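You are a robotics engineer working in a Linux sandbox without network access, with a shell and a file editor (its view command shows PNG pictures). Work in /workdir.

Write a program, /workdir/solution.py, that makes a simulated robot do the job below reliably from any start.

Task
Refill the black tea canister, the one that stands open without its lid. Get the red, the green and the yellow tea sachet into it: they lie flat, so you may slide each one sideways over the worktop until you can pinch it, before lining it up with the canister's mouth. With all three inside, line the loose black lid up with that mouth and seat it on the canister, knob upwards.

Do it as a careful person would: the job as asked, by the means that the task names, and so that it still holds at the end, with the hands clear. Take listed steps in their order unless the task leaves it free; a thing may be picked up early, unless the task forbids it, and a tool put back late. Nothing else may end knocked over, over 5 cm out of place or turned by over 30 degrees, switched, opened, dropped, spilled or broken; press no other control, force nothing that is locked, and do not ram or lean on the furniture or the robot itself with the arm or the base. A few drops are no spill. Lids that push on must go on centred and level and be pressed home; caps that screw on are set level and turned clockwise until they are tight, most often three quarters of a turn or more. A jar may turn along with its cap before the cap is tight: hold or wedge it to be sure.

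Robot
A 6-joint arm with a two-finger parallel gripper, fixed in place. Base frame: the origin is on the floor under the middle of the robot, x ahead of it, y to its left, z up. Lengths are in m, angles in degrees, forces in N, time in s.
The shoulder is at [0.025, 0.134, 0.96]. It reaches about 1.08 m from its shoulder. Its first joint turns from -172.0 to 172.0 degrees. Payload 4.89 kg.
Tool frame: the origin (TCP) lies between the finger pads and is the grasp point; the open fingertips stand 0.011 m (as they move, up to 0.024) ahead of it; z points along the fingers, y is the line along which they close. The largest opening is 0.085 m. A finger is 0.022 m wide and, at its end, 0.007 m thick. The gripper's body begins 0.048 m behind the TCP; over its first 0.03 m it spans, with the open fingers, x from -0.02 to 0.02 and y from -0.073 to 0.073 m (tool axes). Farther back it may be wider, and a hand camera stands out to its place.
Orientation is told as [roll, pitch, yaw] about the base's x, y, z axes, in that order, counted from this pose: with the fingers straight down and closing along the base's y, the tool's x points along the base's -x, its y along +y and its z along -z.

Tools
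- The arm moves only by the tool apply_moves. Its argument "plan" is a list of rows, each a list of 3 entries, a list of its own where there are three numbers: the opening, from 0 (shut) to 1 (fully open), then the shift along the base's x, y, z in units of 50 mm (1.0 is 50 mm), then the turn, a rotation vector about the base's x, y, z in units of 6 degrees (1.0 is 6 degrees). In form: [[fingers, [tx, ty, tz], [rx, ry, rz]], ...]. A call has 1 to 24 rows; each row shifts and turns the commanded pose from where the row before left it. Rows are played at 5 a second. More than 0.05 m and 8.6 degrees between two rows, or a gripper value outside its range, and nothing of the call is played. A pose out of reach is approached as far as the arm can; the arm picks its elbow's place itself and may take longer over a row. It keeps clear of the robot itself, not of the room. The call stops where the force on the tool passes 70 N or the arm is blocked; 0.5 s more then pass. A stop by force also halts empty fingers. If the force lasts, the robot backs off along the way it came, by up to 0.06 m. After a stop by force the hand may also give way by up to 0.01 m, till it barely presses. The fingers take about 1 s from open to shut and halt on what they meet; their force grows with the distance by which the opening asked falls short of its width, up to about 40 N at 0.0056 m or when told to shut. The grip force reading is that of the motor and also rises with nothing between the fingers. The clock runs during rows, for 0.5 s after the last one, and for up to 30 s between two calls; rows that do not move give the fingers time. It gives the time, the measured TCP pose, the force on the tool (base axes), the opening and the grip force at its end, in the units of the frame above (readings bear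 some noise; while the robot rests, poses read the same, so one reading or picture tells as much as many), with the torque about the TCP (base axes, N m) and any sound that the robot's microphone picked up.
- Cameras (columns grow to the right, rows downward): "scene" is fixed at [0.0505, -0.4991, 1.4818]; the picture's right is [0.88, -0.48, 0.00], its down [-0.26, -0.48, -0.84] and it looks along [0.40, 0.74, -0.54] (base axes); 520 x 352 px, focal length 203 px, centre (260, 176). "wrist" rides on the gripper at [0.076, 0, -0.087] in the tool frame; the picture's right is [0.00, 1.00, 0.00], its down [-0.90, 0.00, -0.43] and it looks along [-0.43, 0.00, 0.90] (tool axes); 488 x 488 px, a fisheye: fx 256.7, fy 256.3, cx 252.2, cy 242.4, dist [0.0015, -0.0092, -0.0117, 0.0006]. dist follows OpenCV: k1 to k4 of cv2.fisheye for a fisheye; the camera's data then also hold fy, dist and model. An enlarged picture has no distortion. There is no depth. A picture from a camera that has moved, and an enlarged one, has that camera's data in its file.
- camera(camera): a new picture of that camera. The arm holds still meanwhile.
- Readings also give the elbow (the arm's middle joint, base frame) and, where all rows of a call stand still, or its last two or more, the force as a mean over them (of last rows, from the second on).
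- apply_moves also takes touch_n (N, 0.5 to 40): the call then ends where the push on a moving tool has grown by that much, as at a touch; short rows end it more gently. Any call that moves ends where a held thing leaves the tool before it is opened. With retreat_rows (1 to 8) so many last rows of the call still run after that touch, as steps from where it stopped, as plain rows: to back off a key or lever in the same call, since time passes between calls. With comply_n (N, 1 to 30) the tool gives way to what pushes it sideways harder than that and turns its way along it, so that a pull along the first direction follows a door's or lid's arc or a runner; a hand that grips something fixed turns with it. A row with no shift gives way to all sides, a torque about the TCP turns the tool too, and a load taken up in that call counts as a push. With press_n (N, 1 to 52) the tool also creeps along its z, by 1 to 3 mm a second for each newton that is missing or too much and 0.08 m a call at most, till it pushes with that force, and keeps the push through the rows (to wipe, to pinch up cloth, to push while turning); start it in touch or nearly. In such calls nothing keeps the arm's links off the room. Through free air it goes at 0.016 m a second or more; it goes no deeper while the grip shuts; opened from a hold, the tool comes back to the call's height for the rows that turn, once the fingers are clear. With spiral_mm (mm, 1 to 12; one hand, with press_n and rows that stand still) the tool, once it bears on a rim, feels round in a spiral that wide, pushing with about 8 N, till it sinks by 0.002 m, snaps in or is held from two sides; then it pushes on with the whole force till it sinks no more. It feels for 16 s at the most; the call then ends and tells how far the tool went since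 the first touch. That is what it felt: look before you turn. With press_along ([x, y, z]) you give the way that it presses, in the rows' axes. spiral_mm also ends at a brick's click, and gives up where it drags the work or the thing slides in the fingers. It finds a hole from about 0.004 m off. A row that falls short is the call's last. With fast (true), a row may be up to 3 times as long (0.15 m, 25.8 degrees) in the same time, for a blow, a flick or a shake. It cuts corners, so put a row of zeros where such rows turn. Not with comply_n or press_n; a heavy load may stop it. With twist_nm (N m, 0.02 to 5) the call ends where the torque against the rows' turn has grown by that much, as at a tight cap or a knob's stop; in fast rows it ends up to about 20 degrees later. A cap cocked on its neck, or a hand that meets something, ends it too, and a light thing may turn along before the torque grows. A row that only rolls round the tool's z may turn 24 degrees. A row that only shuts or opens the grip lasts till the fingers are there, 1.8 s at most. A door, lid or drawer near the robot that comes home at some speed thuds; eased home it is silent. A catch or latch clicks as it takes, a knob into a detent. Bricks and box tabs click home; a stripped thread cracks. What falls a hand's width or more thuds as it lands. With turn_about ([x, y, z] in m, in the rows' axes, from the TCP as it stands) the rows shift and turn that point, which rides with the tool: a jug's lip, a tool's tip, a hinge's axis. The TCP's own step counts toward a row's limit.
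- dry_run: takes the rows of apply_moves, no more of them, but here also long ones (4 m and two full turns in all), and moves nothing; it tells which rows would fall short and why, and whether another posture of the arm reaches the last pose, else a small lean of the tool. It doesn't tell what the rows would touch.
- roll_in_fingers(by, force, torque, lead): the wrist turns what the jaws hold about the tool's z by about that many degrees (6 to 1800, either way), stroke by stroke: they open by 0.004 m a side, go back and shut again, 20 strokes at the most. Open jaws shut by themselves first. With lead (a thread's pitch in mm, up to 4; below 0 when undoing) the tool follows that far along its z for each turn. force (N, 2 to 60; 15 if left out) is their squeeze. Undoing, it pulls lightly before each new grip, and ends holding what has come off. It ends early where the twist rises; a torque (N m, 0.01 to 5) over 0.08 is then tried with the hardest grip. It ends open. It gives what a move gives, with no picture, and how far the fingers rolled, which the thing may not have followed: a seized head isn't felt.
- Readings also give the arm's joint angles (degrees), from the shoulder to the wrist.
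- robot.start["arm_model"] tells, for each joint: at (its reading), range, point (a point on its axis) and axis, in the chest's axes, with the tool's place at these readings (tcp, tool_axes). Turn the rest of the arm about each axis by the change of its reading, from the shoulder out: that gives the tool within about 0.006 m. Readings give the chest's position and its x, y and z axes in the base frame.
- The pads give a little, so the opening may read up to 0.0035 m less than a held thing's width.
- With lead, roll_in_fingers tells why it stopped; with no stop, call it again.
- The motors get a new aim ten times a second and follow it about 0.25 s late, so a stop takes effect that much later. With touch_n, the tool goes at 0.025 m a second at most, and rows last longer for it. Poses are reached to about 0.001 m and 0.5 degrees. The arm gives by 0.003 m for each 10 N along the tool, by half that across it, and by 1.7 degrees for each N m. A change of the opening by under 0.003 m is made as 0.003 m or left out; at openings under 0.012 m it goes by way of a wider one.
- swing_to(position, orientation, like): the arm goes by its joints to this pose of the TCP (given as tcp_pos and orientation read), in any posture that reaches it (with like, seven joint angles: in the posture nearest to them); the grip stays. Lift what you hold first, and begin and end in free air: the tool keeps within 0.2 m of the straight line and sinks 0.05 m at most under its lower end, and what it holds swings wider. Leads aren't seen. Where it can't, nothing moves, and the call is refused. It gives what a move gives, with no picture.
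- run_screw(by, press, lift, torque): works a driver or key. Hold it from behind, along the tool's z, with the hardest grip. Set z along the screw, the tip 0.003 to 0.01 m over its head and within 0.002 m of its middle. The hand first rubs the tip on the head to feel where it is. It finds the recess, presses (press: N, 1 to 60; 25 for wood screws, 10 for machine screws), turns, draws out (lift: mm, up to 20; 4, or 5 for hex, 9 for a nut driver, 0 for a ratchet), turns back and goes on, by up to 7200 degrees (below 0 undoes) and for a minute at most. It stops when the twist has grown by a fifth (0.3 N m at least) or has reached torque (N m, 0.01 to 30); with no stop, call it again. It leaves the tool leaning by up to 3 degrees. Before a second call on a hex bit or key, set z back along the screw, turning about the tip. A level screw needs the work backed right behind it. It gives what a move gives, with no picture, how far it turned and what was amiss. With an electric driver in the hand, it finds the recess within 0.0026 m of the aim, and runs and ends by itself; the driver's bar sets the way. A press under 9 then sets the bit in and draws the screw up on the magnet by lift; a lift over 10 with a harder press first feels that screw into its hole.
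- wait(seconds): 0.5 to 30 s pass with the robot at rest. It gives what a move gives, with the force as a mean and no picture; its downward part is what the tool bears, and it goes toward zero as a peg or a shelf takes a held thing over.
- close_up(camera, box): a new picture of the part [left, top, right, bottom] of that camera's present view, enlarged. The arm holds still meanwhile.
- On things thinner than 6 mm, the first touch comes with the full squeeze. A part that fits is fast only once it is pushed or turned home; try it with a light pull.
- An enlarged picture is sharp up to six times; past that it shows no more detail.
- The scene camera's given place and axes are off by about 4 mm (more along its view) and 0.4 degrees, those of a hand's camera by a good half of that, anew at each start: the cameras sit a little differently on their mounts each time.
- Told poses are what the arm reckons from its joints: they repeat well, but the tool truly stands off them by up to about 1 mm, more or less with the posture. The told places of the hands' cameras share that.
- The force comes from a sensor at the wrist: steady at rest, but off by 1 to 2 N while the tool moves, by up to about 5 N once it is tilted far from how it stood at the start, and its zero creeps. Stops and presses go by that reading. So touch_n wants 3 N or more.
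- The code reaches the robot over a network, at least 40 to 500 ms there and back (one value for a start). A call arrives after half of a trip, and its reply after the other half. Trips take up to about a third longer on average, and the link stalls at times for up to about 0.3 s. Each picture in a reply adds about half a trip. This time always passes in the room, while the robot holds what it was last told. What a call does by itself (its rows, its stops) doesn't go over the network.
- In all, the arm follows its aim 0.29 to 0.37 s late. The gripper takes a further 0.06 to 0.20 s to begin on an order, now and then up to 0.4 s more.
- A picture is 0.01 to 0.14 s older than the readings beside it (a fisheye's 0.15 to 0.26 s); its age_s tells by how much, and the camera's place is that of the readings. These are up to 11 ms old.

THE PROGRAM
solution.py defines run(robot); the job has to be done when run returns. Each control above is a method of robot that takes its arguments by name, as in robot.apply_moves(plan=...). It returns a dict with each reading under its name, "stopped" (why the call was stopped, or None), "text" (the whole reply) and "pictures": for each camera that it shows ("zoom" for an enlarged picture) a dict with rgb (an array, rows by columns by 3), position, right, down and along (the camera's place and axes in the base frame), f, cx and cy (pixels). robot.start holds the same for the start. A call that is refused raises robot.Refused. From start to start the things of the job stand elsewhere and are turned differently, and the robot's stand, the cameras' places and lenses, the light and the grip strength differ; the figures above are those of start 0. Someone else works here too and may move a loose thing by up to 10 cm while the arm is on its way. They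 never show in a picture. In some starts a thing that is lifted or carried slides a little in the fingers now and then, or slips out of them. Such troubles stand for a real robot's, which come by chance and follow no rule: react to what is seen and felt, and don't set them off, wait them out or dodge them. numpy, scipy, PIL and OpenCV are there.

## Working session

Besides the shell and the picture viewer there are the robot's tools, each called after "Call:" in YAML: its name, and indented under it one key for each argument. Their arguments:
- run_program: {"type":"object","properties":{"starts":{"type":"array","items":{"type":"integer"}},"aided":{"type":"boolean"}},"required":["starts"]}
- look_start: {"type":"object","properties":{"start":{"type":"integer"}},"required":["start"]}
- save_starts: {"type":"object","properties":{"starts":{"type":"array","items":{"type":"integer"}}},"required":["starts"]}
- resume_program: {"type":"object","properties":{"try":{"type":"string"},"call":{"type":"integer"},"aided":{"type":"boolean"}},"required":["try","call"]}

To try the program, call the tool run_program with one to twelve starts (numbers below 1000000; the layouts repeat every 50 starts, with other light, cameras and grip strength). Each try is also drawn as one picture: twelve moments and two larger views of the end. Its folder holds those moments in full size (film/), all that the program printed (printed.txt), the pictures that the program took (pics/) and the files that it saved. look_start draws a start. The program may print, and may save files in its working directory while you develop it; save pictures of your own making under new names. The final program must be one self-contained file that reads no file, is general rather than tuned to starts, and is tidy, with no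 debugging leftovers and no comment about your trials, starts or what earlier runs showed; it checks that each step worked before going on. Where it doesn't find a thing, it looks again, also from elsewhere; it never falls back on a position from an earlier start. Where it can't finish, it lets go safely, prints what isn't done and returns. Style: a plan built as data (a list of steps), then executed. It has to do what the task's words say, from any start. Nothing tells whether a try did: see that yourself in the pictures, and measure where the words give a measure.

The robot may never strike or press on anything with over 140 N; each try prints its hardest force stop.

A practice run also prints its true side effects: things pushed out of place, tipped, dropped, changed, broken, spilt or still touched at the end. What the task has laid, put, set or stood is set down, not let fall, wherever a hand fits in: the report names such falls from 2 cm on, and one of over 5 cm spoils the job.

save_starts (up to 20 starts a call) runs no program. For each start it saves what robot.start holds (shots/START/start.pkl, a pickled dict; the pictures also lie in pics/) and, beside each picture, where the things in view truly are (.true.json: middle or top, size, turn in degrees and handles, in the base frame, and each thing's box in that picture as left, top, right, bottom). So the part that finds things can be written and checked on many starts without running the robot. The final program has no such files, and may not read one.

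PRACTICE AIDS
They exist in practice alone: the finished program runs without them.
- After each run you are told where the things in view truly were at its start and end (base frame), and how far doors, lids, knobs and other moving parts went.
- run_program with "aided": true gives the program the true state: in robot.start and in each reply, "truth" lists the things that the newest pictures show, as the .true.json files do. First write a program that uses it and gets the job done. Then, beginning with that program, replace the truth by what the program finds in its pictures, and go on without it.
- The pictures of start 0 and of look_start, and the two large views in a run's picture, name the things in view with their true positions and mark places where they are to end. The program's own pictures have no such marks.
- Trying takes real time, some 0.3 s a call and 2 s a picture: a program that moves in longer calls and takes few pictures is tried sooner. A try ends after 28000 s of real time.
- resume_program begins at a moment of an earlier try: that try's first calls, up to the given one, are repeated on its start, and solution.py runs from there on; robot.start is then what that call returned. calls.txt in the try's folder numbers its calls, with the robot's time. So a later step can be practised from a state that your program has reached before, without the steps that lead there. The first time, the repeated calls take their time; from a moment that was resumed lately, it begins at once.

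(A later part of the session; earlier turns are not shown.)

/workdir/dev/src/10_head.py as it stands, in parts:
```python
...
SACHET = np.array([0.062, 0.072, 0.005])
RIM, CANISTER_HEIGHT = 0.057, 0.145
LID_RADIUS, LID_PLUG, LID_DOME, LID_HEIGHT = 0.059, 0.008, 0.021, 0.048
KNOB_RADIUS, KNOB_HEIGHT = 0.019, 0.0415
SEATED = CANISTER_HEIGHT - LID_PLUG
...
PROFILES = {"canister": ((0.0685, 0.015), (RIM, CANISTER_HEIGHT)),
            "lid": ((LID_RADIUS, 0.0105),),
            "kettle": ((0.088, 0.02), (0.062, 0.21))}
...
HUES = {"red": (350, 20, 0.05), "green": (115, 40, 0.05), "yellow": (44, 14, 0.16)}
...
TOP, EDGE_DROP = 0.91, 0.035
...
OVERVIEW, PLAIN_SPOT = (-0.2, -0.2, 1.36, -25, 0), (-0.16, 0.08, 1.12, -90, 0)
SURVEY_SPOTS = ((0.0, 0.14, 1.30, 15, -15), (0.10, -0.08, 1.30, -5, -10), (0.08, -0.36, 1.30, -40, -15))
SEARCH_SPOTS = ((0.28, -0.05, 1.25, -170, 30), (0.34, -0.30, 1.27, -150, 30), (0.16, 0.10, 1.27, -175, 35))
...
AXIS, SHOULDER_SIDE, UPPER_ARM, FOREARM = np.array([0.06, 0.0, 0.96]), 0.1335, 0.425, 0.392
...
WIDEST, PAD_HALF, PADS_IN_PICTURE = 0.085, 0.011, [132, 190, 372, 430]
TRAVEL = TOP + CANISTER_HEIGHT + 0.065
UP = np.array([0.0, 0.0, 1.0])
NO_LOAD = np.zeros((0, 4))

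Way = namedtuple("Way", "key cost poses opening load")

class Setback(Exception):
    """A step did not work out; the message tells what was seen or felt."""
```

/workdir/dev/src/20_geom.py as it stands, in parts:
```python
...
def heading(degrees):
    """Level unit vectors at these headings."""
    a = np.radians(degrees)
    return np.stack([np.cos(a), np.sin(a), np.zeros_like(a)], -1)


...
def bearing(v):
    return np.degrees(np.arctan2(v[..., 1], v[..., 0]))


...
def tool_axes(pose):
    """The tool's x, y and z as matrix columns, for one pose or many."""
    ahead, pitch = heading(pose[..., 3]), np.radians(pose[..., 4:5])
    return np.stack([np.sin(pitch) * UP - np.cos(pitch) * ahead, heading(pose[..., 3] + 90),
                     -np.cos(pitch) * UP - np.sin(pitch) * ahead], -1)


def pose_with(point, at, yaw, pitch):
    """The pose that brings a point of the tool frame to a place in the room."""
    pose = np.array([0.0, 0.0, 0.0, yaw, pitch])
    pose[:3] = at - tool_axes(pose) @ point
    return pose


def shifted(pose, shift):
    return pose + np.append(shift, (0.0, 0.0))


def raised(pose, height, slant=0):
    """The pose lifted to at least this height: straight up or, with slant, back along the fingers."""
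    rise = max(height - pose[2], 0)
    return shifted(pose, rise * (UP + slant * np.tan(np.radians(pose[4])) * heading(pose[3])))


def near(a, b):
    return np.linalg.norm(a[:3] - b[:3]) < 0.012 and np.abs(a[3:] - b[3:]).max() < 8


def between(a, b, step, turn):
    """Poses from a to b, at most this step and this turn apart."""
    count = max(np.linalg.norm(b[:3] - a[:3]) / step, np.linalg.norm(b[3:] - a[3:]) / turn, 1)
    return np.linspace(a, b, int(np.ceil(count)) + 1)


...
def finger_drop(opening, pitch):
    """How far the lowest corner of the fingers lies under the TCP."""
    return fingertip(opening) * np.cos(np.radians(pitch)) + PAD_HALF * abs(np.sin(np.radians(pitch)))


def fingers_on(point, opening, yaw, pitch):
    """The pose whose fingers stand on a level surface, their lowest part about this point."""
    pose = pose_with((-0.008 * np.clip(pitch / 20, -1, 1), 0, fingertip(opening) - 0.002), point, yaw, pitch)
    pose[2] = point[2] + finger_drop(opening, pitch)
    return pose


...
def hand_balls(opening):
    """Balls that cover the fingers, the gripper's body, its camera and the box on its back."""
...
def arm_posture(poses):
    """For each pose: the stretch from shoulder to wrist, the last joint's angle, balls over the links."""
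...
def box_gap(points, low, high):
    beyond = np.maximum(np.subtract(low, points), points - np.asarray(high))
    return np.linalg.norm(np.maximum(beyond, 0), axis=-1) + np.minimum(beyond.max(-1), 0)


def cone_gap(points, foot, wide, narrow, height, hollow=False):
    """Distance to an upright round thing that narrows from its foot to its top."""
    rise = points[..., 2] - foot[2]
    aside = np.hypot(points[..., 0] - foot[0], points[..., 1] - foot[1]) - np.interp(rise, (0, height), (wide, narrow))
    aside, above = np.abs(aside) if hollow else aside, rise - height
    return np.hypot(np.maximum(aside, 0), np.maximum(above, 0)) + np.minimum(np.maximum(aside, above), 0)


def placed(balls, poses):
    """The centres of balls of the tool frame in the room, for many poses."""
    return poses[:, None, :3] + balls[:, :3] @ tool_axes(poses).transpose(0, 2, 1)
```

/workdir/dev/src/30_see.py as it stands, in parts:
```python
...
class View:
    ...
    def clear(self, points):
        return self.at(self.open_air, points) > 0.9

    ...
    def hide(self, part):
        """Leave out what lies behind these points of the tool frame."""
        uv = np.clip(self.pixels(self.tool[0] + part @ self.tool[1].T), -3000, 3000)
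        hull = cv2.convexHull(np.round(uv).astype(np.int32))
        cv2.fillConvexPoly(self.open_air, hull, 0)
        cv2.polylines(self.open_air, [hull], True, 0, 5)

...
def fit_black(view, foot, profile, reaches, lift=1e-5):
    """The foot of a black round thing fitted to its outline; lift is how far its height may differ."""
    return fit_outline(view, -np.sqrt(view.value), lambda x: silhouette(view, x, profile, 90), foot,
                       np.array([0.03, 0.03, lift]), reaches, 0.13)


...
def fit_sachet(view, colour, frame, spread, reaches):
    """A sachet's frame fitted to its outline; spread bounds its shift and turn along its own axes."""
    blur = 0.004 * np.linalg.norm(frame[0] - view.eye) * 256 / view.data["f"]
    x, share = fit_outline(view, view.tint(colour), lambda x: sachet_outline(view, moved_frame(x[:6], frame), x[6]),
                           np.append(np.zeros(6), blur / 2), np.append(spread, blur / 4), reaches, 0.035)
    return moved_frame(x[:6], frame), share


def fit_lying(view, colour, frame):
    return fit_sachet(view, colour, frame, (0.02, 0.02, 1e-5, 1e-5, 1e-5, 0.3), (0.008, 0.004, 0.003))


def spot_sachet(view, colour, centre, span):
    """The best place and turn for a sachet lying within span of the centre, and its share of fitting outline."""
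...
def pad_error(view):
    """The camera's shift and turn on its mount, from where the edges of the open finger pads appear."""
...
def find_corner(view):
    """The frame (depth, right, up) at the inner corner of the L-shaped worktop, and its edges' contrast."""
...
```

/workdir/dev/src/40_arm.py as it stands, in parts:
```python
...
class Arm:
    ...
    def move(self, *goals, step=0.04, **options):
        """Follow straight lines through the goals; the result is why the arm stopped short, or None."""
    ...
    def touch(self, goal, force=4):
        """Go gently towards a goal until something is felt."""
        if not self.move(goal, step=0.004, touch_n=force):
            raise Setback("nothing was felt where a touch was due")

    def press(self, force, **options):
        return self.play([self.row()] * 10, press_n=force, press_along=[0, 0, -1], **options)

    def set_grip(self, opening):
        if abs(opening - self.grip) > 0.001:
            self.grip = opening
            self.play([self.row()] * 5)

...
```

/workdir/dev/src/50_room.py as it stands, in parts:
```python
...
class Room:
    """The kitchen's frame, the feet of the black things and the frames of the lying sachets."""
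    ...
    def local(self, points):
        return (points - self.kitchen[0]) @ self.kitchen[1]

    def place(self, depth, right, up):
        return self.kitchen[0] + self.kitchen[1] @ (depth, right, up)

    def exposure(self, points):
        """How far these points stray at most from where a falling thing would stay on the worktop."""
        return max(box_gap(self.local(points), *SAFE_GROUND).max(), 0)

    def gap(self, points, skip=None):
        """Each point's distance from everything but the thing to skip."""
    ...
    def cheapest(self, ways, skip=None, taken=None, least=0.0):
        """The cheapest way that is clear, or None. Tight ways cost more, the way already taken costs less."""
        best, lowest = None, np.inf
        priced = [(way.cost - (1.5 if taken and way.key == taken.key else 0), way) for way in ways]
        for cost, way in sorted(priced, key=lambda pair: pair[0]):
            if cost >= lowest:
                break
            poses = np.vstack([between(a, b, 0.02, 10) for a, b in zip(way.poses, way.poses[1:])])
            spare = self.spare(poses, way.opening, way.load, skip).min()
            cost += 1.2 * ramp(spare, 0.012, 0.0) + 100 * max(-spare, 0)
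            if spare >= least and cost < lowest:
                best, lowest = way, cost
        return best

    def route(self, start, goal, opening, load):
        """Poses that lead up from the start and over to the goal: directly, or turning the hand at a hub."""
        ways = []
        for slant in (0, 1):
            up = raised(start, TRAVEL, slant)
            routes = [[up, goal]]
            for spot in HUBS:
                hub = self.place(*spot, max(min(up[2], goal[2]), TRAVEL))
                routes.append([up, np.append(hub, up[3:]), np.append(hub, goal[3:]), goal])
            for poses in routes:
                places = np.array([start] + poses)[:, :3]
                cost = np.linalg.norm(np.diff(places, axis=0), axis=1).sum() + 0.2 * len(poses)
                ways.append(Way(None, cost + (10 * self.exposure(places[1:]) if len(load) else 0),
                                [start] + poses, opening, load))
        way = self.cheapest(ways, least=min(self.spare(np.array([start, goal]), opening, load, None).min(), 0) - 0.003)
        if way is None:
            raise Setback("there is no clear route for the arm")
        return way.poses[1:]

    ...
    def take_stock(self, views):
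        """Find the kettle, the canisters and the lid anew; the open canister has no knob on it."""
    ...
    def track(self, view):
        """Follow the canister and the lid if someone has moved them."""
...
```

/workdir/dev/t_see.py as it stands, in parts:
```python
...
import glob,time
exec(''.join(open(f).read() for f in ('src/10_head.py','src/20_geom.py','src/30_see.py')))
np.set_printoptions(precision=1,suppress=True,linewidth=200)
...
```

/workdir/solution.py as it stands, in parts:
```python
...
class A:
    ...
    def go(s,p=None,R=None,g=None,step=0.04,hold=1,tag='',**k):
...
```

```bash
cd /workdir/dev; python3 - <<'E'
s=open('src/10_head.py').read()
s=s.replace('"key cost poses opening load"','"cost poses opening load"')
open('src/10_head.py','w').write(s)
s=open('src/50_room.py').read()
s=s.replace("priced = [(way.cost - (1.5 if taken and way.key == taken.key else 0), way) for way in ways]",
"priced = [(way.cost - 1.5 * bool(taken and all(map(near, way.poses, taken.poses))), way) for way in ways]")
s=s.replace("Way(None, cost","Way(cost")
open('src/50_room.py','w').write(s)
E
cat > src/55_ways.py <<'E'
# ---------------------------------------------------------------- ways to take and to bring things

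def yaws_at(point, first, step):
    """The yaws, in steps from the first, that the last joint may allow at this place."""
    yaws = first + step * np.arange(-540 // step, 540 // step)
    return yaws[np.abs(yaws - bearing(point - AXIS) + 10) < 185]


def in_hand(frame, pose):
    """A frame of the room as seen from the tool."""
    return (frame[0] - pose[:3]) @ tool_axes(pose), tool_axes(pose).T @ frame[1]


def load_balls(name, frame):
    """Balls along the edge of the lid or of a sachet."""
    if name == "lid":
        points, radius = (LID_RADIUS - 0.005) * heading(np.arange(0, 360, 30.0)) + LID_PLUG * UP, LID_PLUG
    else:
        points, radius = np.array(list(product((-0.5, 0, 0.5), (-0.5, 0, 0.5), (0,)))) * SACHET, SACHET[2] / 2
    return np.column_stack([frame[0] + points @ frame[1].T, np.full(len(points), radius)])


def width_across(frame, yaw):
    """The side of a sachet that fingers at this yaw close on."""
    return SACHET[np.abs(heading(yaw + 90) @ frame[1]).argmax()]


def way_down(cost, poses, hover, slant, opening, load=NO_LOAD):
    """A way from the travel height down to a hover and on through the poses."""
    above = shifted(poses[0], hover * UP)
    return Way(cost + 0.05 * slant, [raised(above, TRAVEL, slant), above, *poses], opening, load)


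def pinch_ways(colour, frame):
    """Ways to pinch a lying sachet by two opposite edges."""
    origin, axes = frame
    for yaw, pitch, along, play, slant in product(yaws_at(origin, bearing(axes[:, 0]), 90),
                                                  (0, 12, -12, 24, -24, 35, -35), (0, 0.01, -0.01),
                                                  (0.013, 0.008), (0, 1)):
        width = width_across(frame, yaw)
        grip = fingers_on(origin + along * heading(yaw) - SACHET[2] / 2 * UP, width + play, yaw, pitch)
        cost = (pitch / 26) ** 2 + 30 * abs(along) + 40 * width - 80 * play + abs(yaw + 110) / 1000
        load = load_balls(colour, in_hand((origin + 0.025 * UP, axes), grip))
        yield way_down(cost, [grip], 0.03, slant, width + play, load)


def slide_ways(room, colour):
    """Ways to drag a sachet by its upper face towards more open ground."""
    origin, axes = room.sachets[colour]
    edge = load_balls(colour, (origin, axes))[:, :3]
    for direction in heading(np.arange(0, 360, 30.0)):
        swept = edge + np.array([0.02, 0.04, 0.06])[:, None, None] * direction
        if room.gap(swept, colour).min() < min(room.gap(edge, colour).min(), 0) - 0.001:
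            continue
        goal = origin + 0.05 * direction
        worth = (min(room.gap(goal, colour), 0.1) - 2 * room.exposure(goal)
                 - max(np.linalg.norm((goal - AXIS)[:2]) - 0.78, 0))
        for yaw, pitch, slant in product(yaws_at(origin, 0, 45), (0, 15, -15, 30, -30), (0, 1)):
            start = fingers_on(origin - 0.018 * direction + SACHET[2] / 2 * UP, 0.0, yaw, pitch)
            yield way_down(abs(pitch) / 30 - 60 * worth, [start, shifted(start, 0.06 * direction)], 0.05, slant, 0.0)


def knob_pose(foot, yaw, pitch):
    """The pose that holds the lid's knob with the fingertips just clear of its dome."""
    back = (LID_DOME + 0.002 + finger_drop(2 * KNOB_RADIUS, pitch) - KNOB_HEIGHT) / np.cos(np.radians(pitch))
    return pose_with((0, 0, back), foot + KNOB_HEIGHT * UP, yaw, pitch)


def knob_ways(foot, pitches):
    """Ways to grip the lid's knob."""
    for yaw, pitch, slant in product(yaws_at(foot, 0, 15), pitches, (0, 1)):
        grip = knob_pose(foot, yaw, pitch)
        load = load_balls("lid", in_hand((foot + 0.02 * UP, np.eye(3)), grip))
        yield way_down(abs(pitch - 15) / 40 + abs(yaw + 110) / 300, [grip], 0.045, slant, 0.062, load)


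def over_mouth(canister, middle, load, yaw, pitch):
    """The pose that holds a load's middle over the canister's mouth, with load and fingers just above the rim."""
    pose = pose_with(middle, canister, yaw, pitch)
    lowest = (placed(load, pose[None])[0, :, 2] - load[:, 3]).min(initial=pose[2] - finger_drop(0.0, pitch))
    return shifted(pose, (canister[2] + CANISTER_HEIGHT + 0.016 - lowest) * UP)


def mouth_ways(room, middle, load, opening, pitches, stops, yaw_now):
    """Ways that come level towards the canister's mouth, with stops at these distances before it."""
    canister = room.feet["canister"]
    for yaw, pitch in product(yaws_at(canister, 0, 15), pitches):
        over = over_mouth(canister, middle, load, yaw, pitch)
        poses = [raised(shifted(over, back * heading(yaw)), TRAVEL) for back in stops] + [over]
        cost = abs(pitch - 10) / 40 + abs(yaw - yaw_now) / 400 + 10 * room.exposure(np.array(poses)[:, :3])
        yield Way(cost, poses, opening, load)


E
cat > src/60_job.py <<'E'
# ---------------------------------------------------------------- the steps of the job

Held = namedtuple("Held", "name frame width taken_at")


class Job:
    """The steps. Each checks its own outcome and raises Setback if it is not as it should be."""

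    def __init__(self, robot):
        self.arm, self.room, self.held = Arm(robot), Room(), None
        self.misses = dict.fromkeys(HUES, 0)

    # ---- moving and looking

    @property
    def load(self):
        return load_balls(*self.held[:2]) if self.held else NO_LOAD

    def travel(self, goal):
        poses = self.room.route(self.arm.pose, goal, self.arm.opening, self.load)
        self.arm.go(*poses, step=0.025 if self.held else 0.04)
        self.check_hold()

    def view_from(self, depth, right, up, yaw, pitch, box=None):
        yaw += bearing(self.room.kitchen[1][:, 0])
        self.travel(pose_with(self.arm.mount[0], self.room.place(depth, right, up), yaw, pitch))
        return self.arm.view(box)

    def look(self):
        """Take a picture from here, and bring the held thing, the canister and the lid up to date."""
        view = self.arm.view()
        if self.held:
            self.measure_load(view)
            middle = self.load[:, :3].mean(0)
            view.hide(middle + 1.1 * (self.load[:, :3] - middle))
        self.room.track(view)
        return view

    def check_hold(self):
        if self.held and self.arm.opening < self.held.width - 0.0025:
            raise Setback(f"the {self.held.name} has slipped from the fingers")

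    def measure_load(self, view):
        """Find how the held thing sits in the fingers."""
        (tcp, axes), (origin, turn) = view.tool, self.held.frame
        frame = tcp + axes @ origin, axes @ turn
        if self.held.name == "lid":
            foot, share = fit_black(view, frame[0], PROFILES["lid"], (0.008, 0.004, 0.002), 0.002)
            frame = foot, frame[1]
        else:
            frame, share = fit_sachet(view, self.held.name, frame, (0.005, 0.005, 0.003, 0.1, 0.1, 0.03),
                                      (0.01, 0.005, 0.002))
        if share > 0.3:
            self.held = self.held._replace(frame=((frame[0] - tcp) @ axes, axes.T @ frame[1]))

    def measure_black(self, view, name):
        foot, share = fit_black(view, self.room.feet[name], PROFILES[name], (0.012, 0.005, 0.002))
        if share < 0.3:
            raise Setback(f"the {name}'s outline is not clear")
        self.room.feet[name] = foot

    def measure_sachets(self, view, wanted):
        """Refine the places of the sachets in view, and insist on seeing the wanted one."""
        for colour, known in list(self.room.sachets.items()):
            frame, share = fit_lying(view, colour, known)
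            if share < 0.85:
                other, better = spot_sachet(view, colour, known[0], 0.17)
                if better > share + 0.12:
                    frame, share = other, better
            if share > (0.45 if colour == wanted else 0.8):
                self.room.sachets[colour] = frame
            elif colour == wanted:
                raise Setback(f"the {colour} sachet is no longer where it was")

    def approach(self, name, ways):
        """Bring the hand down to a hover over a thing, looking on the way.

        ways() lists the ways to it as it lies at present. The result is the one taken, or None if none is clear.
        """
        way = None
        for _ in range(9):
            taken, way = way, self.room.cheapest(ways(), name, way)
            if way is None or taken and near(self.arm.pose, way.poses[1]):
                return way
            if taken and near(self.arm.pose, way.poses[0]):
                self.arm.set_grip(way.opening)
                self.arm.go(way.poses[1], touch_n=6)
            else:
                self.travel(way.poses[0])
            view = self.look()
            if name == "lid":
                self.measure_black(view, name)
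            else:
                self.measure_sachets(view, name)
        raise Setback(f"the {name} does not keep its place")

    def take(self, name, frame, width, opening):
        """Close the fingers on a thing of this width."""
        self.arm.set_grip(opening)
        if abs(self.arm.opening - width) > 0.003 or self.arm.reading["grip_force"] < 8:
            raise Setback(f"the fingers did not close on the {name}: they stand {self.arm.opening:.4f} m apart")
        pose = self.arm.pose
        origin, axes = in_hand(frame, pose)
        self.held = Held(name, (origin * (1, 0, 1), axes), self.arm.opening, pose)
        self.room.feet.pop(name, None)
        self.room.sachets.pop(name, None)
        self.arm.go(shifted(pose, 0.03 * UP), step=0.01)
        self.check_hold()

    def let_go(self, play):
        width, self.held = self.arm.opening, None
        self.arm.set_grip(min(width + play, WIDEST))

    # ---- getting to know the room

    def find_kitchen(self):
        self.room.kitchen, _ = find_corner(self.arm.first_view)
        self.room.kitchen, contrast = find_corner(self.view_from(*OVERVIEW))
        if contrast < 0.3:
            raise Setback("the worktop's corner is not clear")

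    def calibrate(self):
        """Correct the camera's place on the hand by how it sees the finger pads against the bare worktop."""
        error, share = pad_error(self.view_from(*PLAIN_SPOT, box=PADS_IN_PICTURE))
        if share > 0.5:
            self.arm.error = error

    def survey(self):
        views = [self.view_from(*spot) for spot in SURVEY_SPOTS]
        self.room.take_stock(views)
        shares, self.room.sachets = dict.fromkeys(HUES, 0.45), {}
        for view in views:
            for colour in [colour for colour in HUES if shares[colour] < 0.95]:
                frame, share = spot_sachet(view, colour, self.room.place(0.25, -0.05, TOP + SACHET[2] / 2), 0.42)
                if share > shares[colour]:
                    shares[colour], self.room.sachets[colour] = share, frame
        if "canister" not in self.room.feet:
            raise Setback("no open canister is seen")

    def locate(self, colour):
        """Look from more places for a sachet that has not been seen."""
        for spot in SEARCH_SPOTS:
            if colour in self.room.sachets:
                return
            view = self.view_from(*spot)
            self.room.track(view)
            frame, share = spot_sachet(view, colour, self.room.place(0.25, -0.05, TOP + SACHET[2] / 2), 0.42)
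            if share > 0.5:
                self.room.sachets[colour] = frame
        if colour not in self.room.sachets:
            raise Setback(f"the {colour} sachet is not seen on the worktop")

    # ---- the sachets

    def slide(self, colour):
        """Drag a sachet a few centimetres towards open ground with the shut fingertips."""
        way = self.approach(colour, lambda: slide_ways(self.room, colour))
        if way is None:
            raise Setback(f"there is no room to reach the {colour} sachet")
        start, end = way.poses[2:]
        self.arm.go(shifted(start, 0.015 * UP), touch_n=6)
        self.arm.touch(shifted(start, -0.004 * UP))
        self.arm.move(shifted(self.arm.pose, (end - start)[:3]), step=0.006, press_n=4, press_along=[0, 0, -1])
        self.arm.go(shifted(self.arm.pose, 0.06 * UP))
        self.measure_sachets(self.look(), colour)

    def pinch(self, colour):
        """Pinch a sachet by two edges, sliding it first for as long as it is hemmed in."""
        for _ in range(6):
            way = self.approach(colour, lambda: pinch_ways(colour, self.room.sachets[colour]))
            if way is not None:
                break
            self.slide(colour)
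        else:
            raise Setback(f"the {colour} sachet stays hemmed in")
        grip, frame = way.poses[2], self.room.sachets[colour]
        width = width_across(frame, grip[3])
        self.arm.set_grip(way.opening)
        self.arm.go(way.poses[1], shifted(grip, 0.012 * UP), step=0.01)
        self.arm.touch(shifted(grip, -0.006 * UP))
        if abs(self.arm.pose[2] - grip[2]) > 0.003:
            raise Setback(f"a finger came down on something beside the {colour} sachet")
        swing = finger_drop(width, grip[4]) - finger_drop(self.arm.opening, grip[4])
        self.arm.go(shifted(self.arm.pose, (swing + 0.0008) * UP))
        self.take(colour, frame, width, width - 0.0035)

    def line_up(self, pitches, stops):
        """Bring the held thing over the canister's mouth, looking at both from the stops on the way."""
        way, stop = None, 0
        for _ in range(10):
            way = self.room.cheapest(mouth_ways(self.room, self.held.frame[0], self.load, self.arm.opening,
                                                pitches, stops, self.arm.pose[3]), taken=way)
            if way is None:
                raise Setback("there is no clear way to the canister's mouth")
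            stop = next((k + 1 for k, pose in enumerate(way.poses[:-1]) if stop and near(self.arm.pose, pose)), 0)
            if stop == len(stops):
                self.arm.go(raised(way.poses[-1], TRAVEL), way.poses[-1], step=0.02)
                return self.check_hold()
            self.travel(way.poses[stop])
            view = self.look()
            stop += 1
            if stop == len(stops) and near(self.arm.pose, way.poses[-2]):
                self.measure_black(view, "canister")
        raise Setback("the canister does not keep its place")

    def line_up_sachet(self, colour):
        self.line_up((0, 10, 20, 30, 40, 50), (0.09,))

    def let_in(self, colour):
        """Lower the sachet into the mouth as far as the hand fits, and let go of it."""
        canister, over = self.room.feet["canister"], self.arm.pose
        poses = np.array([shifted(over, -depth * UP) for depth in np.arange(0, 0.14, 0.002)])
        balls = hand_balls(self.held.width + 0.008)
        gaps = cone_gap(placed(balls, poses), canister, 0.068, RIM - 0.002, CANISTER_HEIGHT, True) - balls[:, 3]
        deepest = poses[np.argmax(gaps.min(1) < 0.006)]
        self.arm.move(deepest, touch_n=4)
        self.check_hold()
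        if self.arm.pose[2] > deepest[2] + 0.012:
            raise Setback(f"the {colour} sachet caught on the rim")
        self.let_go(0.007)
        self.arm.go(raised(over, TRAVEL), step=0.02)

    def check_inside(self, colour):
        pose = self.arm.pose
        eye = self.room.feet["canister"] + (CANISTER_HEIGHT + 0.16) * UP
        self.arm.go(raised(pose_with(self.arm.mount[0], eye, *pose[3:]), TRAVEL))
        self.look()

    # ---- the lid

    def grip_lid(self):
        if "lid" not in self.room.feet:
            raise Setback("the lid is not seen")

        def ways():
            pitches = []
            for pitch in (0, 10, 20, 30, 40):
                frame = in_hand((np.zeros(3), np.eye(3)), knob_pose(np.zeros(3), 0, pitch))
                if self.room.cheapest(mouth_ways(self.room, frame[0], load_balls("lid", frame), 2 * KNOB_RADIUS,
                                                 (pitch,), LID_STOPS, 0), "lid", least=0.008):
                    pitches.append(pitch)
            return knob_ways(self.room.feet["lid"], pitches)

        way = self.approach("lid", ways)
        if way is None:
            raise Setback("there is no room to reach the lid's knob")
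        self.arm.go(*way.poses[1:], step=0.01, touch_n=5)
        self.take("lid", (self.room.feet["lid"], np.eye(3)), 2 * KNOB_RADIUS, 0.0)

    def line_up_lid(self):
        self.line_up((self.held.taken_at[4],), LID_STOPS)

    def seat_lid(self):
        """Lower the lid until it bears, feel for the mouth if it sits on the rim, and press it home."""
        canister, over = self.room.feet["canister"], self.arm.pose
        seated = pose_with(self.held.frame[0], canister + SEATED * UP, *over[3:])
        self.arm.touch(shifted(seated, -0.012 * UP), 5)
        if self.arm.pose[2] > seated[2] + 0.003:
            self.arm.press(12, spiral_mm=5)
        self.arm.press(15)
        if self.arm.pose[2] > seated[2] + 0.003:
            raise Setback("the lid sits on the rim")
        self.let_go(0.02)
        self.arm.go(shifted(self.arm.pose, 0.05 * UP), step=0.015)

    def press_home(self):
        """Press on the knob with the shut fingertips; its height tells whether the lid is home."""
        self.look()
        self.arm.set_grip(0.0)
        home = fingers_on(self.room.feet["canister"] + (SEATED + LID_HEIGHT) * UP, 0.0, *self.arm.pose[3:])
        self.arm.go(shifted(home, 0.015 * UP), step=0.015)
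        self.arm.touch(shifted(home, -0.008 * UP))
        self.arm.press(20)
        self.arm.go(shifted(home, 0.01 * UP))
        self.arm.touch(shifted(home, -0.008 * UP))
        proud = self.arm.pose[2] - home[2]
        self.arm.go(shifted(home, 0.04 * UP))
        if abs(proud) > 0.0025:
            raise Setback(f"the lid's knob stands {proud * 1000:.1f} mm higher than when seated")

    def withdraw(self):
        self.arm.set_grip(WIDEST)
        self.view_from(*SURVEY_SPOTS[1])

    def recover(self):
        raise SystemExit


E
cat > src/70_run.py <<'E'
# ---------------------------------------------------------------- the plan

Task = namedtuple("Task", "goal steps arguments")

PLAN = [
    Task("the worktop is surveyed", [Job.find_kitchen, Job.calibrate, Job.survey], ()),
    *[Task(f"the {colour} sachet is in the canister",
           [Job.locate, Job.pinch, Job.line_up_sachet, Job.let_in, Job.check_inside], (colour,))
      for colour in ("red", "green", "yellow")],
    Task("the lid is seated", [Job.grip_lid, Job.line_up_lid, Job.seat_lid, Job.press_home], ()),
    Task("the hand is clear", [Job.withdraw], ()),
]


def run(robot):
    job = Job(robot)
    for task in PLAN:
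        try:
            for step in task.steps:
                step(job, *task.arguments)
        except Setback as setback:
            print("Setback", task.goal, setback)
            return
        print(task.goal)
E
sed -i 's/^UP = np.array/LID_STOPS = (0.17, 0.09)\nUP = np.array/' src/10_head.py
cat > tail.py <<'E'


class Recorder:
    def __init__(s, robot):
        import pickle
        s.r=robot; s.start=robot.start; s.Refused=robot.Refused; s.f=open('log.pkl','wb'); s.p=pickle
        s.p.dump(('start',{},robot.start),s.f); s.f.flush()
    def __getattr__(s, name):
        def call(**k):
            r=getattr(s.r,name)(**k); s.p.dump((name,k,r),s.f); s.f.flush(); return r
        return call
_run=run
def run(robot):
    _run(Recorder(robot))
E
cat > build.sh <<'E'
#!/bin/bash
cd /workdir/dev; cat src/*.py > prog.py
if [ "$1" = final ]; then cp prog.py ../solution.py; else cat prog.py tail.py $1 > ../solution.py; fi
python3 -c "import ast;ast.parse(open('/workdir/solution.py').read())"; wc -l prog.py
E
chmod +x build.sh; ./build.sh
cat > t_plan.py <<'E'
from common import load
import time,sys
exec(open('prog.py').read())
np.set_printoptions(precision=2,suppress=True,linewidth=200)
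NM={'red':'black tea sachet','green':'green tea sachet','yellow':'camomile sachet'}
class Fake:
    def __init__(s,st): s.start=st
def room_of(k):
    s,T=load(k); arm=Arm(Fake(s)); r=Room(); (o,ax),c=find_corner(arm.first_view)
    ax=np.array([heading(45.),heading(-45.),UP]).T; l=o@ax; l[0]=0.53+0.05*round((l[0]-0.53)/0.05); l[1]=0.282+0.05*round((l[1]-0.28)/0.05); r.kitchen=(ax@l,ax)
    r.feet={'closed 1':r.place(0.47,0.02,TOP),'closed 2':r.place(0.48,0.17,TOP),'kettle':r.place(0.215,0.345,TOP)}
    for a,b in(('canister','tea canister'),('lid','tea canister lid')):
        if b in T: r.feet[a]=np.append(T[b]['centre'][:2],TOP)
    for c_,n in NM.items():
        if n in T: r.sachets[c_]=(np.append(T[n]['centre'][:2],TOP+0.0025),Rotation.from_euler('z',T[n]['yaw'],degrees=True).as_matrix())
    return r,arm,c
def spare(r,w,skip):
    return r.spare(np.vstack([between(a,b,0.02,10) for a,b in zip(w.poses,w.poses[1:])]),w.opening,w.load,skip).min()*1000
if __name__=='__main__':
  for k in range(35):
    r,arm,c=room_of(k); line=f'{k:2d} {c:.2f}'; t0=time.time()
    for col in list(r.sachets):
        w=r.cheapest(pinch_ways(col,r.sachets[col]),col)
        if w is None: line+=' | NONE'; r.sachets.pop(col); continue
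        g=w.poses[2]; line+=f' | {w.opening*1000:.0f} y{g[3]:.0f} p{g[4]:.0f} s{spare(r,w,col):.0f}'
        fr=in_hand(r.sachets.pop(col),g); ld=load_balls(col,fr)
        m=r.cheapest(mouth_ways(r,fr[0],ld,0.062,(0,10,20,30,40,50),(0.09,),g[3]))
        if m is None: line+=' NOMOUTH'; continue
        try: line+=f' >{m.poses[0][3]:.0f},{m.poses[0][4]:.0f} r{len(r.route(shifted(g,0.03*UP),m.poses[0],0.062,ld))}'
        except Setback: line+=' NOROUTE'
    ps=[]
    for p in (0,10,20,30,40):
        fr=in_hand((np.zeros(3),np.eye(3)),knob_pose(np.zeros(3),0,p))
        if r.cheapest(mouth_ways(r,fr[0],load_balls('lid',fr),0.038,(p,),LID_STOPS,0),'lid',least=0.008): ps.append(p)
    w=r.cheapest(knob_ways(r.feet['lid'],ps),'lid') if 'lid' in r.feet else 0
    print(line,'| lid',ps[:1],w and f"y{w.poses[2][3]:.0f} p{w.poses[2][4]:.0f} s{spare(r,w,'lid'):.0f}",f'{time.time()-t0:.1f}')
E
python3 t_plan.py
```

```text
1065 prog.py
 0 0.78 | 75 y-98 p0 s54 >-105,30 r2 | 75 y-27 p0 s53 >-105,30 r2 | 75 y25 p0 s15 >180,20 r4 | lid [30] y-150 p30 s16 2.2
 1 0.68 | 85 y-45 p0 s11 >-75,10 r2 | 75 y-23 p0 s49 >-75,10 r2 | 85 y-133 p12 s2 >-120,10 r2 | lid [10] y-120 p20 s13 2.4
 2 0.58 | 75 y3 p0 s10 >-105,30 r2 | 75 y24 p0 s40 >-105,30 r4 | 75 y-127 p24 s35 >-120,30 r2 | lid [30] y-105 p30 s58 2.6
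 3 0.76 | 75 y-53 p0 s12 >-60,10 r2 | 85 y-50 p-12 s16 >-45,10 r2 | 85 y-96 p12 s13 >-90,10 r2 | lid [0] y-105 p10 s13 1.4
 4 0.75 | 75 y4 p0 s64 >165,10 r2 | 75 y-27 p0 s66 >165,10 r2 | 75 y-111 p12 s23 >-105,30 r2 | lid [10] y-105 p10 s26 1.3
 5 0.72 | 75 y-105 p0 s45 >-135,20 r2 | 75 y-142 p0 s22 >-135,20 r2 | 75 y-130 p12 s25 >-135,20 r2 | lid [10] y-120 p20 s12 1.2
 6 0.79 | 75 y27 p0 s56 >180,20 r2 | 75 y-54 p0 s32 >-105,30 r2 | 75 y-63 p0 s11 >-105,30 r2 | lid [30] y-135 p30 s17 1.5
 7 0.78 | 75 y-45 p0 s14 >-60,10 r2 | 75 y-113 p0 s65 >-120,10 r2 | 75 y28 p-12 s27 >-60,10 r2 | lid [0] y-120 p20 s17 0.9
 8 0.78 | 75 y-60 p0 s13 >-120,10 r2 | 75 y-101 p0 s23 >-120,10 r2 | 75 y-135 p0 s4 >-120,10 r2 | lid [10] y-105 p10 s53 1.1
 9 0.74 | 75 y-95 p0 s9 >-105,20 r2 | 75 y-70 p0 s46 >-105,20 r2 | 75 y-0 p-12 s10 >-105,20 r4 | lid [20] y-105 p20 s61 1.6
10 0.75 | 75 y-89 p0 s12 >-90,10 r2 | 75 y59 p0 s33 >135,10 r2 | NONE | lid [0] y-105 p10 s26 2.2
11 0.78 | 85 y-33 p-12 s15 >-60,10 r2 | 75 y-88 p0 s24 >-90,10 r2 | 75 y-135 p0 s11 >-135,10 r2 | lid [0] y-120 p20 s17 1.5
12 0.79 | 75 y-55 p0 s52 >165,20 r4 | 75 y-35 p0 s13 >165,20 r2 | 75 y-53 p0 s56 >165,20 r4 | lid [20] y-105 p20 s81 2.1
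13 0.75 | 85 y24 p-12 s26 >-75,10 r2 | 75 y-124 p0 s31 >-120,10 r2 | 85 y135 p12 s6 >135,10 r2 | lid [0] y-135 p30 s18 2.0
14 0.75 | 85 y40 p-12 s19 >-75,10 r2 | 75 y-118 p0 s14 >-120,10 r2 | 75 y-135 p12 s19 >-120,10 r2 | lid [10] y-120 p20 s20 1.2
15 0.79 | 75 y-85 p0 s32 >-90,10 r2 | 75 y-56 p0 s25 >-75,10 r2 | 75 y-53 p0 s12 >-75,10 r2 | lid [10] y-120 p30 s14 1.4
16 0.64 | 75 y-77 p0 s16 >-105,20 r2 | 75 y-8 p0 s33 >-105,20 r2 | 75 y-135 p12 s26 >-135,20 r2 | lid [20] y-135 p30 s19 1.8
17 0.72 | 75 y42 p0 s28 >-120,20 r2 | 75 y-42 p0 s14 >-120,20 r2 | 75 y-133 p24 s26 >-120,30 r2 | lid [30] y-105 p30 s69 2.2
18 0.60 | 75 y-44 p-12 s1 >-45,10 r2 | 75 y8 p0 s30 >15,10 r2 | 75 y-100 p24 s9 >-45,10 r2 | lid [0] y-105 p10 s45 2.8
19 0.73 | 85 y-46 p0 s11 >-90,20 r2 | 75 y-17 p0 s63 >-90,20 r2 | 75 y-87 p0 s63 >-90,20 r2 | lid [20] y-120 p20 s21 1.8
20 0.77 | 75 y24 p0 s32 >180,20 r4 | 75 y14 p0 s27 >180,20 r4 | 75 y-101 p24 s8 >-105,30 r2 | lid [20] y-105 p20 s15 2.7
21 0.59 | 75 y-116 p0 s40 >-120,30 r2 | 75 y57 p0 s30 >180,20 r2 | 75 y-88 p0 s51 >-105,30 r2 | lid [20] y-120 p20 s17 1.7
22 0.63 | 75 y-12 p0 s39 >-90,10 r2 | 85 y-46 p0 s12 >-90,10 r2 | 75 y-50 p0 s38 >-90,10 r2 | lid [0] y-105 p10 s50 1.3
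23 0.77 | 75 y-44 p0 s22 >-120,20 r2 | 75 y-74 p0 s83 >-120,20 r2 | 85 y-136 p24 s23 >-120,30 r2 | lid [20] y-105 p20 s23 2.6
24 0.62 | 75 y11 p0 s28 >-90,30 r2 | 75 y-35 p0 s50 >-90,30 r2 | 75 y5 p0 s38 >-90,30 r2 | lid [30] None 2.6
25 0.52 | 75 y18 p0 s51 >-75,10 r2 | 75 y-64 p0 s25 >-75,10 r2 | 75 y5 p-24 s38 >-60,10 r4 | lid [10] y-105 p10 s22 1.6
26 0.75 | 75 y-143 p0 s17 >-135,30 r2 | 75 y-11 p0 s55 >-120,30 r2 | 85 y-148 p12 s15 >-135,30 r2 | lid [30] y-120 p30 s18 1.9
27 0.76 | 75 y-11 p0 s51 >-135,30 r2 | 85 y-33 p-35 s2 >-135,30 r4 | 75 y-69 p0 s24 >-135,30 r2 | lid [30] y-120 p30 s25 3.3
28 0.58 | 75 y4 p0 s29 >180,20 r2 | 75 y-36 p0 s68 >-105,30 r2 | 85 y-135 p12 s19 >-120,30 r2 | lid [20] y-120 p20 s12 1.8
29 0.74 | NONE | 75 y8 p0 s19 >-120,20 r4 | 75 y-3 p0 s24 >-120,20 r2 | lid [30] y-105 p30 s15 3.5
30 0.78 | 75 y-84 p0 s22 >-120,10 r2 | 75 y-148 p0 s13 >-135,10 r2 | 75 y-118 p0 s30 >-120,10 r2 | lid [20] y-135 p20 s14 1.1
31 0.74 | 75 y-121 p0 s44 >-120,40 r2 | 75 y-26 p-12 s12 >-120,30 r4 | 75 y-100 p0 s15 >-105,40 r2 | lid [40] y-105 p40 s34 2.3
32 0.76 | 75 y-39 p0 s11 >-45,10 r2 | 75 y-151 p0 s14 >-135,10 r2 | 75 y-146 p24 s17 >-135,10 r2 | lid [0] y-135 p20 s13 1.3
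33 0.57 | 75 y-73 p0 s36 >-105,30 r2 | 75 y-134 p0 s38 >-120,20 r2 | 75 y-8 p-24 s18 >-120,20 r4 | lid [30] y-105 p30 s45 2.0
34 0.61 | 75 y68 p0 s12 >-60,10 r2 | 75 y-48 p0 s33 >-60,10 r2 | 85 y29 p-12 s16 >-60,10 r2 | lid [0] y-105 p10 s38 1.3
```

```bash
cd /workdir/dev; wc -l src/*; cat > t6.py <<'E'
exec(open('t_plan.py').read().split("if __name__")[0])
def why(r,w,skip):
    poses=np.vstack([between(a,b,0.02,10) for a,b in zip(w.poses,w.poses[1:])])
    st,roll,links=arm_posture(poses); balls=np.vstack([hand_balls(w.opening),w.load]); rad=np.append(balls[:,3],np.full(links.shape[1],LINK_RADIUS))
    P=np.hstack([placed(balls,poses),links]); out={'reach':(REACH-st.max())/2,'roll':(ROLL_LIMIT-abs(roll).max())/500}
    for i,b in enumerate(FITTINGS): out[['wall','cup','sink','tap'][i]]=(box_gap(r.local(P),*b)-rad).min()
    for n,f in r.feet.items():
        if n!=skip: out[n]=min((cone_gap(P,f,*c)-rad).min() for c in KEEP_OUT[n.split()[0]])
    for n,(o,ax) in r.sachets.items():
        if n!=skip: out[n]=(box_gap((P-o)@ax,-SACHET/2,SACHET/2)-0.002-rad).min()
    return {k:round(float(v)*1000) for k,v in out.items() if v<0.004}
if __name__=='__main__':
 for k,nm in((10,'yellow'),(29,'red'),(24,'lid'),(27,'green'),(18,'red')):
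    r,arm,c=room_of(k); print(k,{n:r.local(f)[:2] for n,f in list(r.feet.items())[3:]},{n:r.local(f[0])[:2] for n,f in r.sachets.items()},r.kitchen[0]@r.kitchen[1])
    ws=list(knob_ways(r.feet['lid'],(30,40,50)) if nm=='lid' else pinch_ways(nm,r.sachets[nm]))
    ws.sort(key=lambda w:-spare(r,w,nm)); seen=set()
    for w in ws:
        if w.poses[2][3] in seen: continue
        seen.add(w.poses[2][3]); print('   ',w.poses[2][3:],w.opening,why(r,w,nm))
        if len(seen)>2: break
E
python3 t6.py
```

```text
   63 src/10_head.py
  142 src/20_geom.py
  268 src/30_see.py
   77 src/40_arm.py
  110 src/50_room.py
   93 src/55_ways.py
  288 src/60_job.py
   24 src/70_run.py
 1065 total
10 {'canister': array([ 0.2 , -0.12]), 'lid': array([0.21, 0.09])} {'red': array([ 0.13, -0.29]), 'green': array([ 0.07, -0.02]), 'yellow': array([ 0.33, -0.12])} [0.53 0.28 0.  ]
    [-51. -35.] 0.07999999999999999 {'reach': -1, 'canister': -4}
    [129.  35.] 0.07999999999999999 {'reach': -1, 'canister': -4}
    [-141.   12.] 0.075 {'roll': 3, 'cup': -24, 'canister': -15}
29 {'canister': array([ 0.31, -0.27]), 'lid': array([0.09, 0.15])} {'red': array([ 0.3 , -0.13]), 'green': array([ 0.14, -0.1 ]), 'yellow': array([0.08, 0.  ])} [0.63 0.38 0.  ]
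    [ 21. -12.] 0.07 {'reach': -4, 'cup': 1, 'canister': -3}
    [201.  12.] 0.07 {'reach': 0, 'roll': -17, 'canister': -6}
    [-159.   35.] 0.075 {'roll': -27, 'canister': -10}
24 {'canister': array([ 0.31, -0.1 ]), 'lid': array([0.08, 0.3 ])} {'red': array([ 0.16, -0.03]), 'green': array([0.04, 0.1 ]), 'yellow': array([0.19, 0.11])} [0.53 0.18 0.  ]
    [-150.   40.] 0.062 {'kettle': -35}
    [-120.   40.] 0.062 {'kettle': -35}
    [165.  30.] 0.062 {'roll': 3, 'kettle': -35}
27 {'canister': array([ 0.35, -0.17]), 'lid': array([0.22, 0.13])} {'red': array([ 0.05, -0.17]), 'green': array([ 0.31, -0.3 ]), 'yellow': array([ 0.19, -0.17])} [0.58 0.33 0.  ]
    [-33. -35.] 0.08499999999999999 {'reach': 2}
    [147.  35.] 0.08499999999999999 {'reach': 2}
    [-123.   35.] 0.07 {'sink': 0, 'canister': 3}
18 {'canister': array([ 0.08, -0.26]), 'lid': array([0.08, 0.1 ])} {'red': array([ 0.21, -0.3 ]), 'green': array([ 0.07, -0.11]), 'yellow': array([ 0.31, -0.01])} [0.58 0.33 0.  ]
    [-44. -35.] 0.075 {}
    [136.  35.] 0.075 {}
    [-134.  -12.] 0.07999999999999999 {'roll': -2, 'sink': -10}
```

```bash
cd /workdir/dev; python3 - <<'E'
s=open('src/60_job.py').read()
s=s.replace('''        self.room.kitchen, _ = find_corner(self.arm.first_view)
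        self.room.kitchen, contrast = find_corner(self.view_from(*OVERVIEW))
        if contrast < 0.3:
            raise Setback("the worktop's corner is not clear")
''','''        """Find the worktop's inner corner, looking from above it until two looks agree."""
        self.room.kitchen, _ = find_corner(self.arm.first_view)
        for _ in range(4):
            before = self.room.kitchen[0]
            self.room.kitchen, contrast = find_corner(self.view_from(*OVERVIEW))
            if contrast > 0.3 and np.linalg.norm(self.room.kitchen[0] - before) < 0.04:
                return
        raise Setback("the worktop's corner is not clear")
''')
open('src/60_job.py','w').write(s)
s=open('src/55_ways.py').read()
s=s.replace("(0, 12, -12, 24, -24, 35, -35)","(0, 12, -12, 24, -24, 35, -35, 45)")
open('src/55_ways.py','w').write(s)
E
./build.sh
```

```text
1069 prog.py
```

Call:
run_program:
  starts: [0,2]
  aided: true

```text
start 0: the program ran to its end; ended at 245 s after 99 calls; force stops 0; side effects: none; picture: runs/011_start0/film.png
truly, at the start (base frame, m): black tea sachet middle [0.613, 0.396, 0.912], turned -8.0 degrees; tea canister middle [0.761, 0.525, 0.982], turned -164.0 degrees; green tea sachet middle [0.648, 0.244, 0.912], turned 63.0 degrees; camomile sachet middle [0.769, 0.304, 0.912], turned -65.0 degrees; tea canister lid middle [0.942, 0.25, 0.934], turned 72.0 degrees
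truly, at the end (base frame, m): tea canister middle [0.764, 0.523, 0.982], turned -167.0 degrees; tea canister lid middle [0.763, 0.522, 1.071], turned 86.0 degrees; sugar canister lid middle [0.99, 0.495, 1.071], turned -45.0 degrees; sugar canister middle [0.99, 0.495, 0.982], turned -45.0 degrees; coffee canister lid middle [1.103, 0.396, 1.071], turned -45.0 degrees; kettle switch middle [0.938, 0.113, 0.948], turned to 0.0 degrees (shut 0.0, open 14.0); kettle lid middle [1.043, 0.081, 1.125], turned to -0.0 degrees (shut 0.0, open 82.0)
truly, parts that move: dishwasher program dial turns from 0 (shut) to 240 (open) degrees: -0 at the start, -0 to -0 on the way, -0 at the end; kettle lid turns from 0 (shut) to 82 (open) degrees: -0 at the start, -0 to -0 on the way, -0 at the end; kettle switch turns from 0 (shut) to 14 (open) degrees: 0 at the start, 0 to 0 on the way, 0 at the end; dishwasher power button slides from 0 (shut) to 2 (open) mm: -0 at the start, -0 to -0 on the way, -0 at the end
the worktop is surveyed
the red sachet is in the canister
the green sachet is in the canister
the yellow sachet is in the canister
the lid is seated
the hand is clear

start 2: the program ran to its end; ended at 109 s after 39 calls; force stops 0; side effects: green tea sachet is still touched; picture: runs/011_start2/film.png
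truly, at the start (base frame, m): black tea sachet middle [0.55, 0.488, 0.912], turned -87.0 degrees; tea canister middle [0.752, 0.599, 0.982], turned -175.0 degrees; green tea sachet middle [0.649, 0.402, 0.912], turned 114.0 degrees; camomile sachet middle [0.862, 0.406, 0.912], turned -37.0 degrees; tea canister lid middle [0.774, 0.28, 0.934], turned 43.0 degrees
truly, at the end (base frame, m): black tea sachet middle [0.752, 0.599, 0.916], turned 168.0 degrees; tea canister middle [0.752, 0.599, 0.982], turned -175.0 degrees; green tea sachet middle [0.649, 0.401, 0.913], turned 114.0 degrees; camomile sachet middle [0.862, 0.406, 0.912], turned -37.0 degrees; tea canister lid middle [0.774, 0.28, 0.934], turned 43.0 degrees; sugar canister middle [1.025, 0.531, 0.982], turned -45.0 degrees; kettle switch middle [0.973, 0.148, 0.948], turned to 0.0 degrees (shut 0.0, open 14.0); dishwasher power button middle [0.54, 0.029, 0.771], slid to -0.0 (shut 0.0, open 0.002); sugar canister lid middle [1.025, 0.531, 1.071], turned -45.0 degrees
truly, parts that move: dishwasher program dial turns from 0 (shut) to 240 (open) degrees: -0 at the start, -0 to -0 on the way, -0 at the end; kettle switch turns from 0 (shut) to 14 (open) degrees: 0 at the start, 0 to 0 on the way, 0 at the end; kettle lid turns from 0 (shut) to 82 (open) degrees: -0 at the start, -0 to -0 on the way, -0 at the end; dishwasher power button slides from 0 (shut) to 2 (open) mm: -0 at the start, -0 to -0 on the way, -0 at the end
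the worktop is surveyed
the red sachet is in the canister
Setback the green sachet is in the canister the fingers did not close on the green: they stand 0.0620 m apart
```

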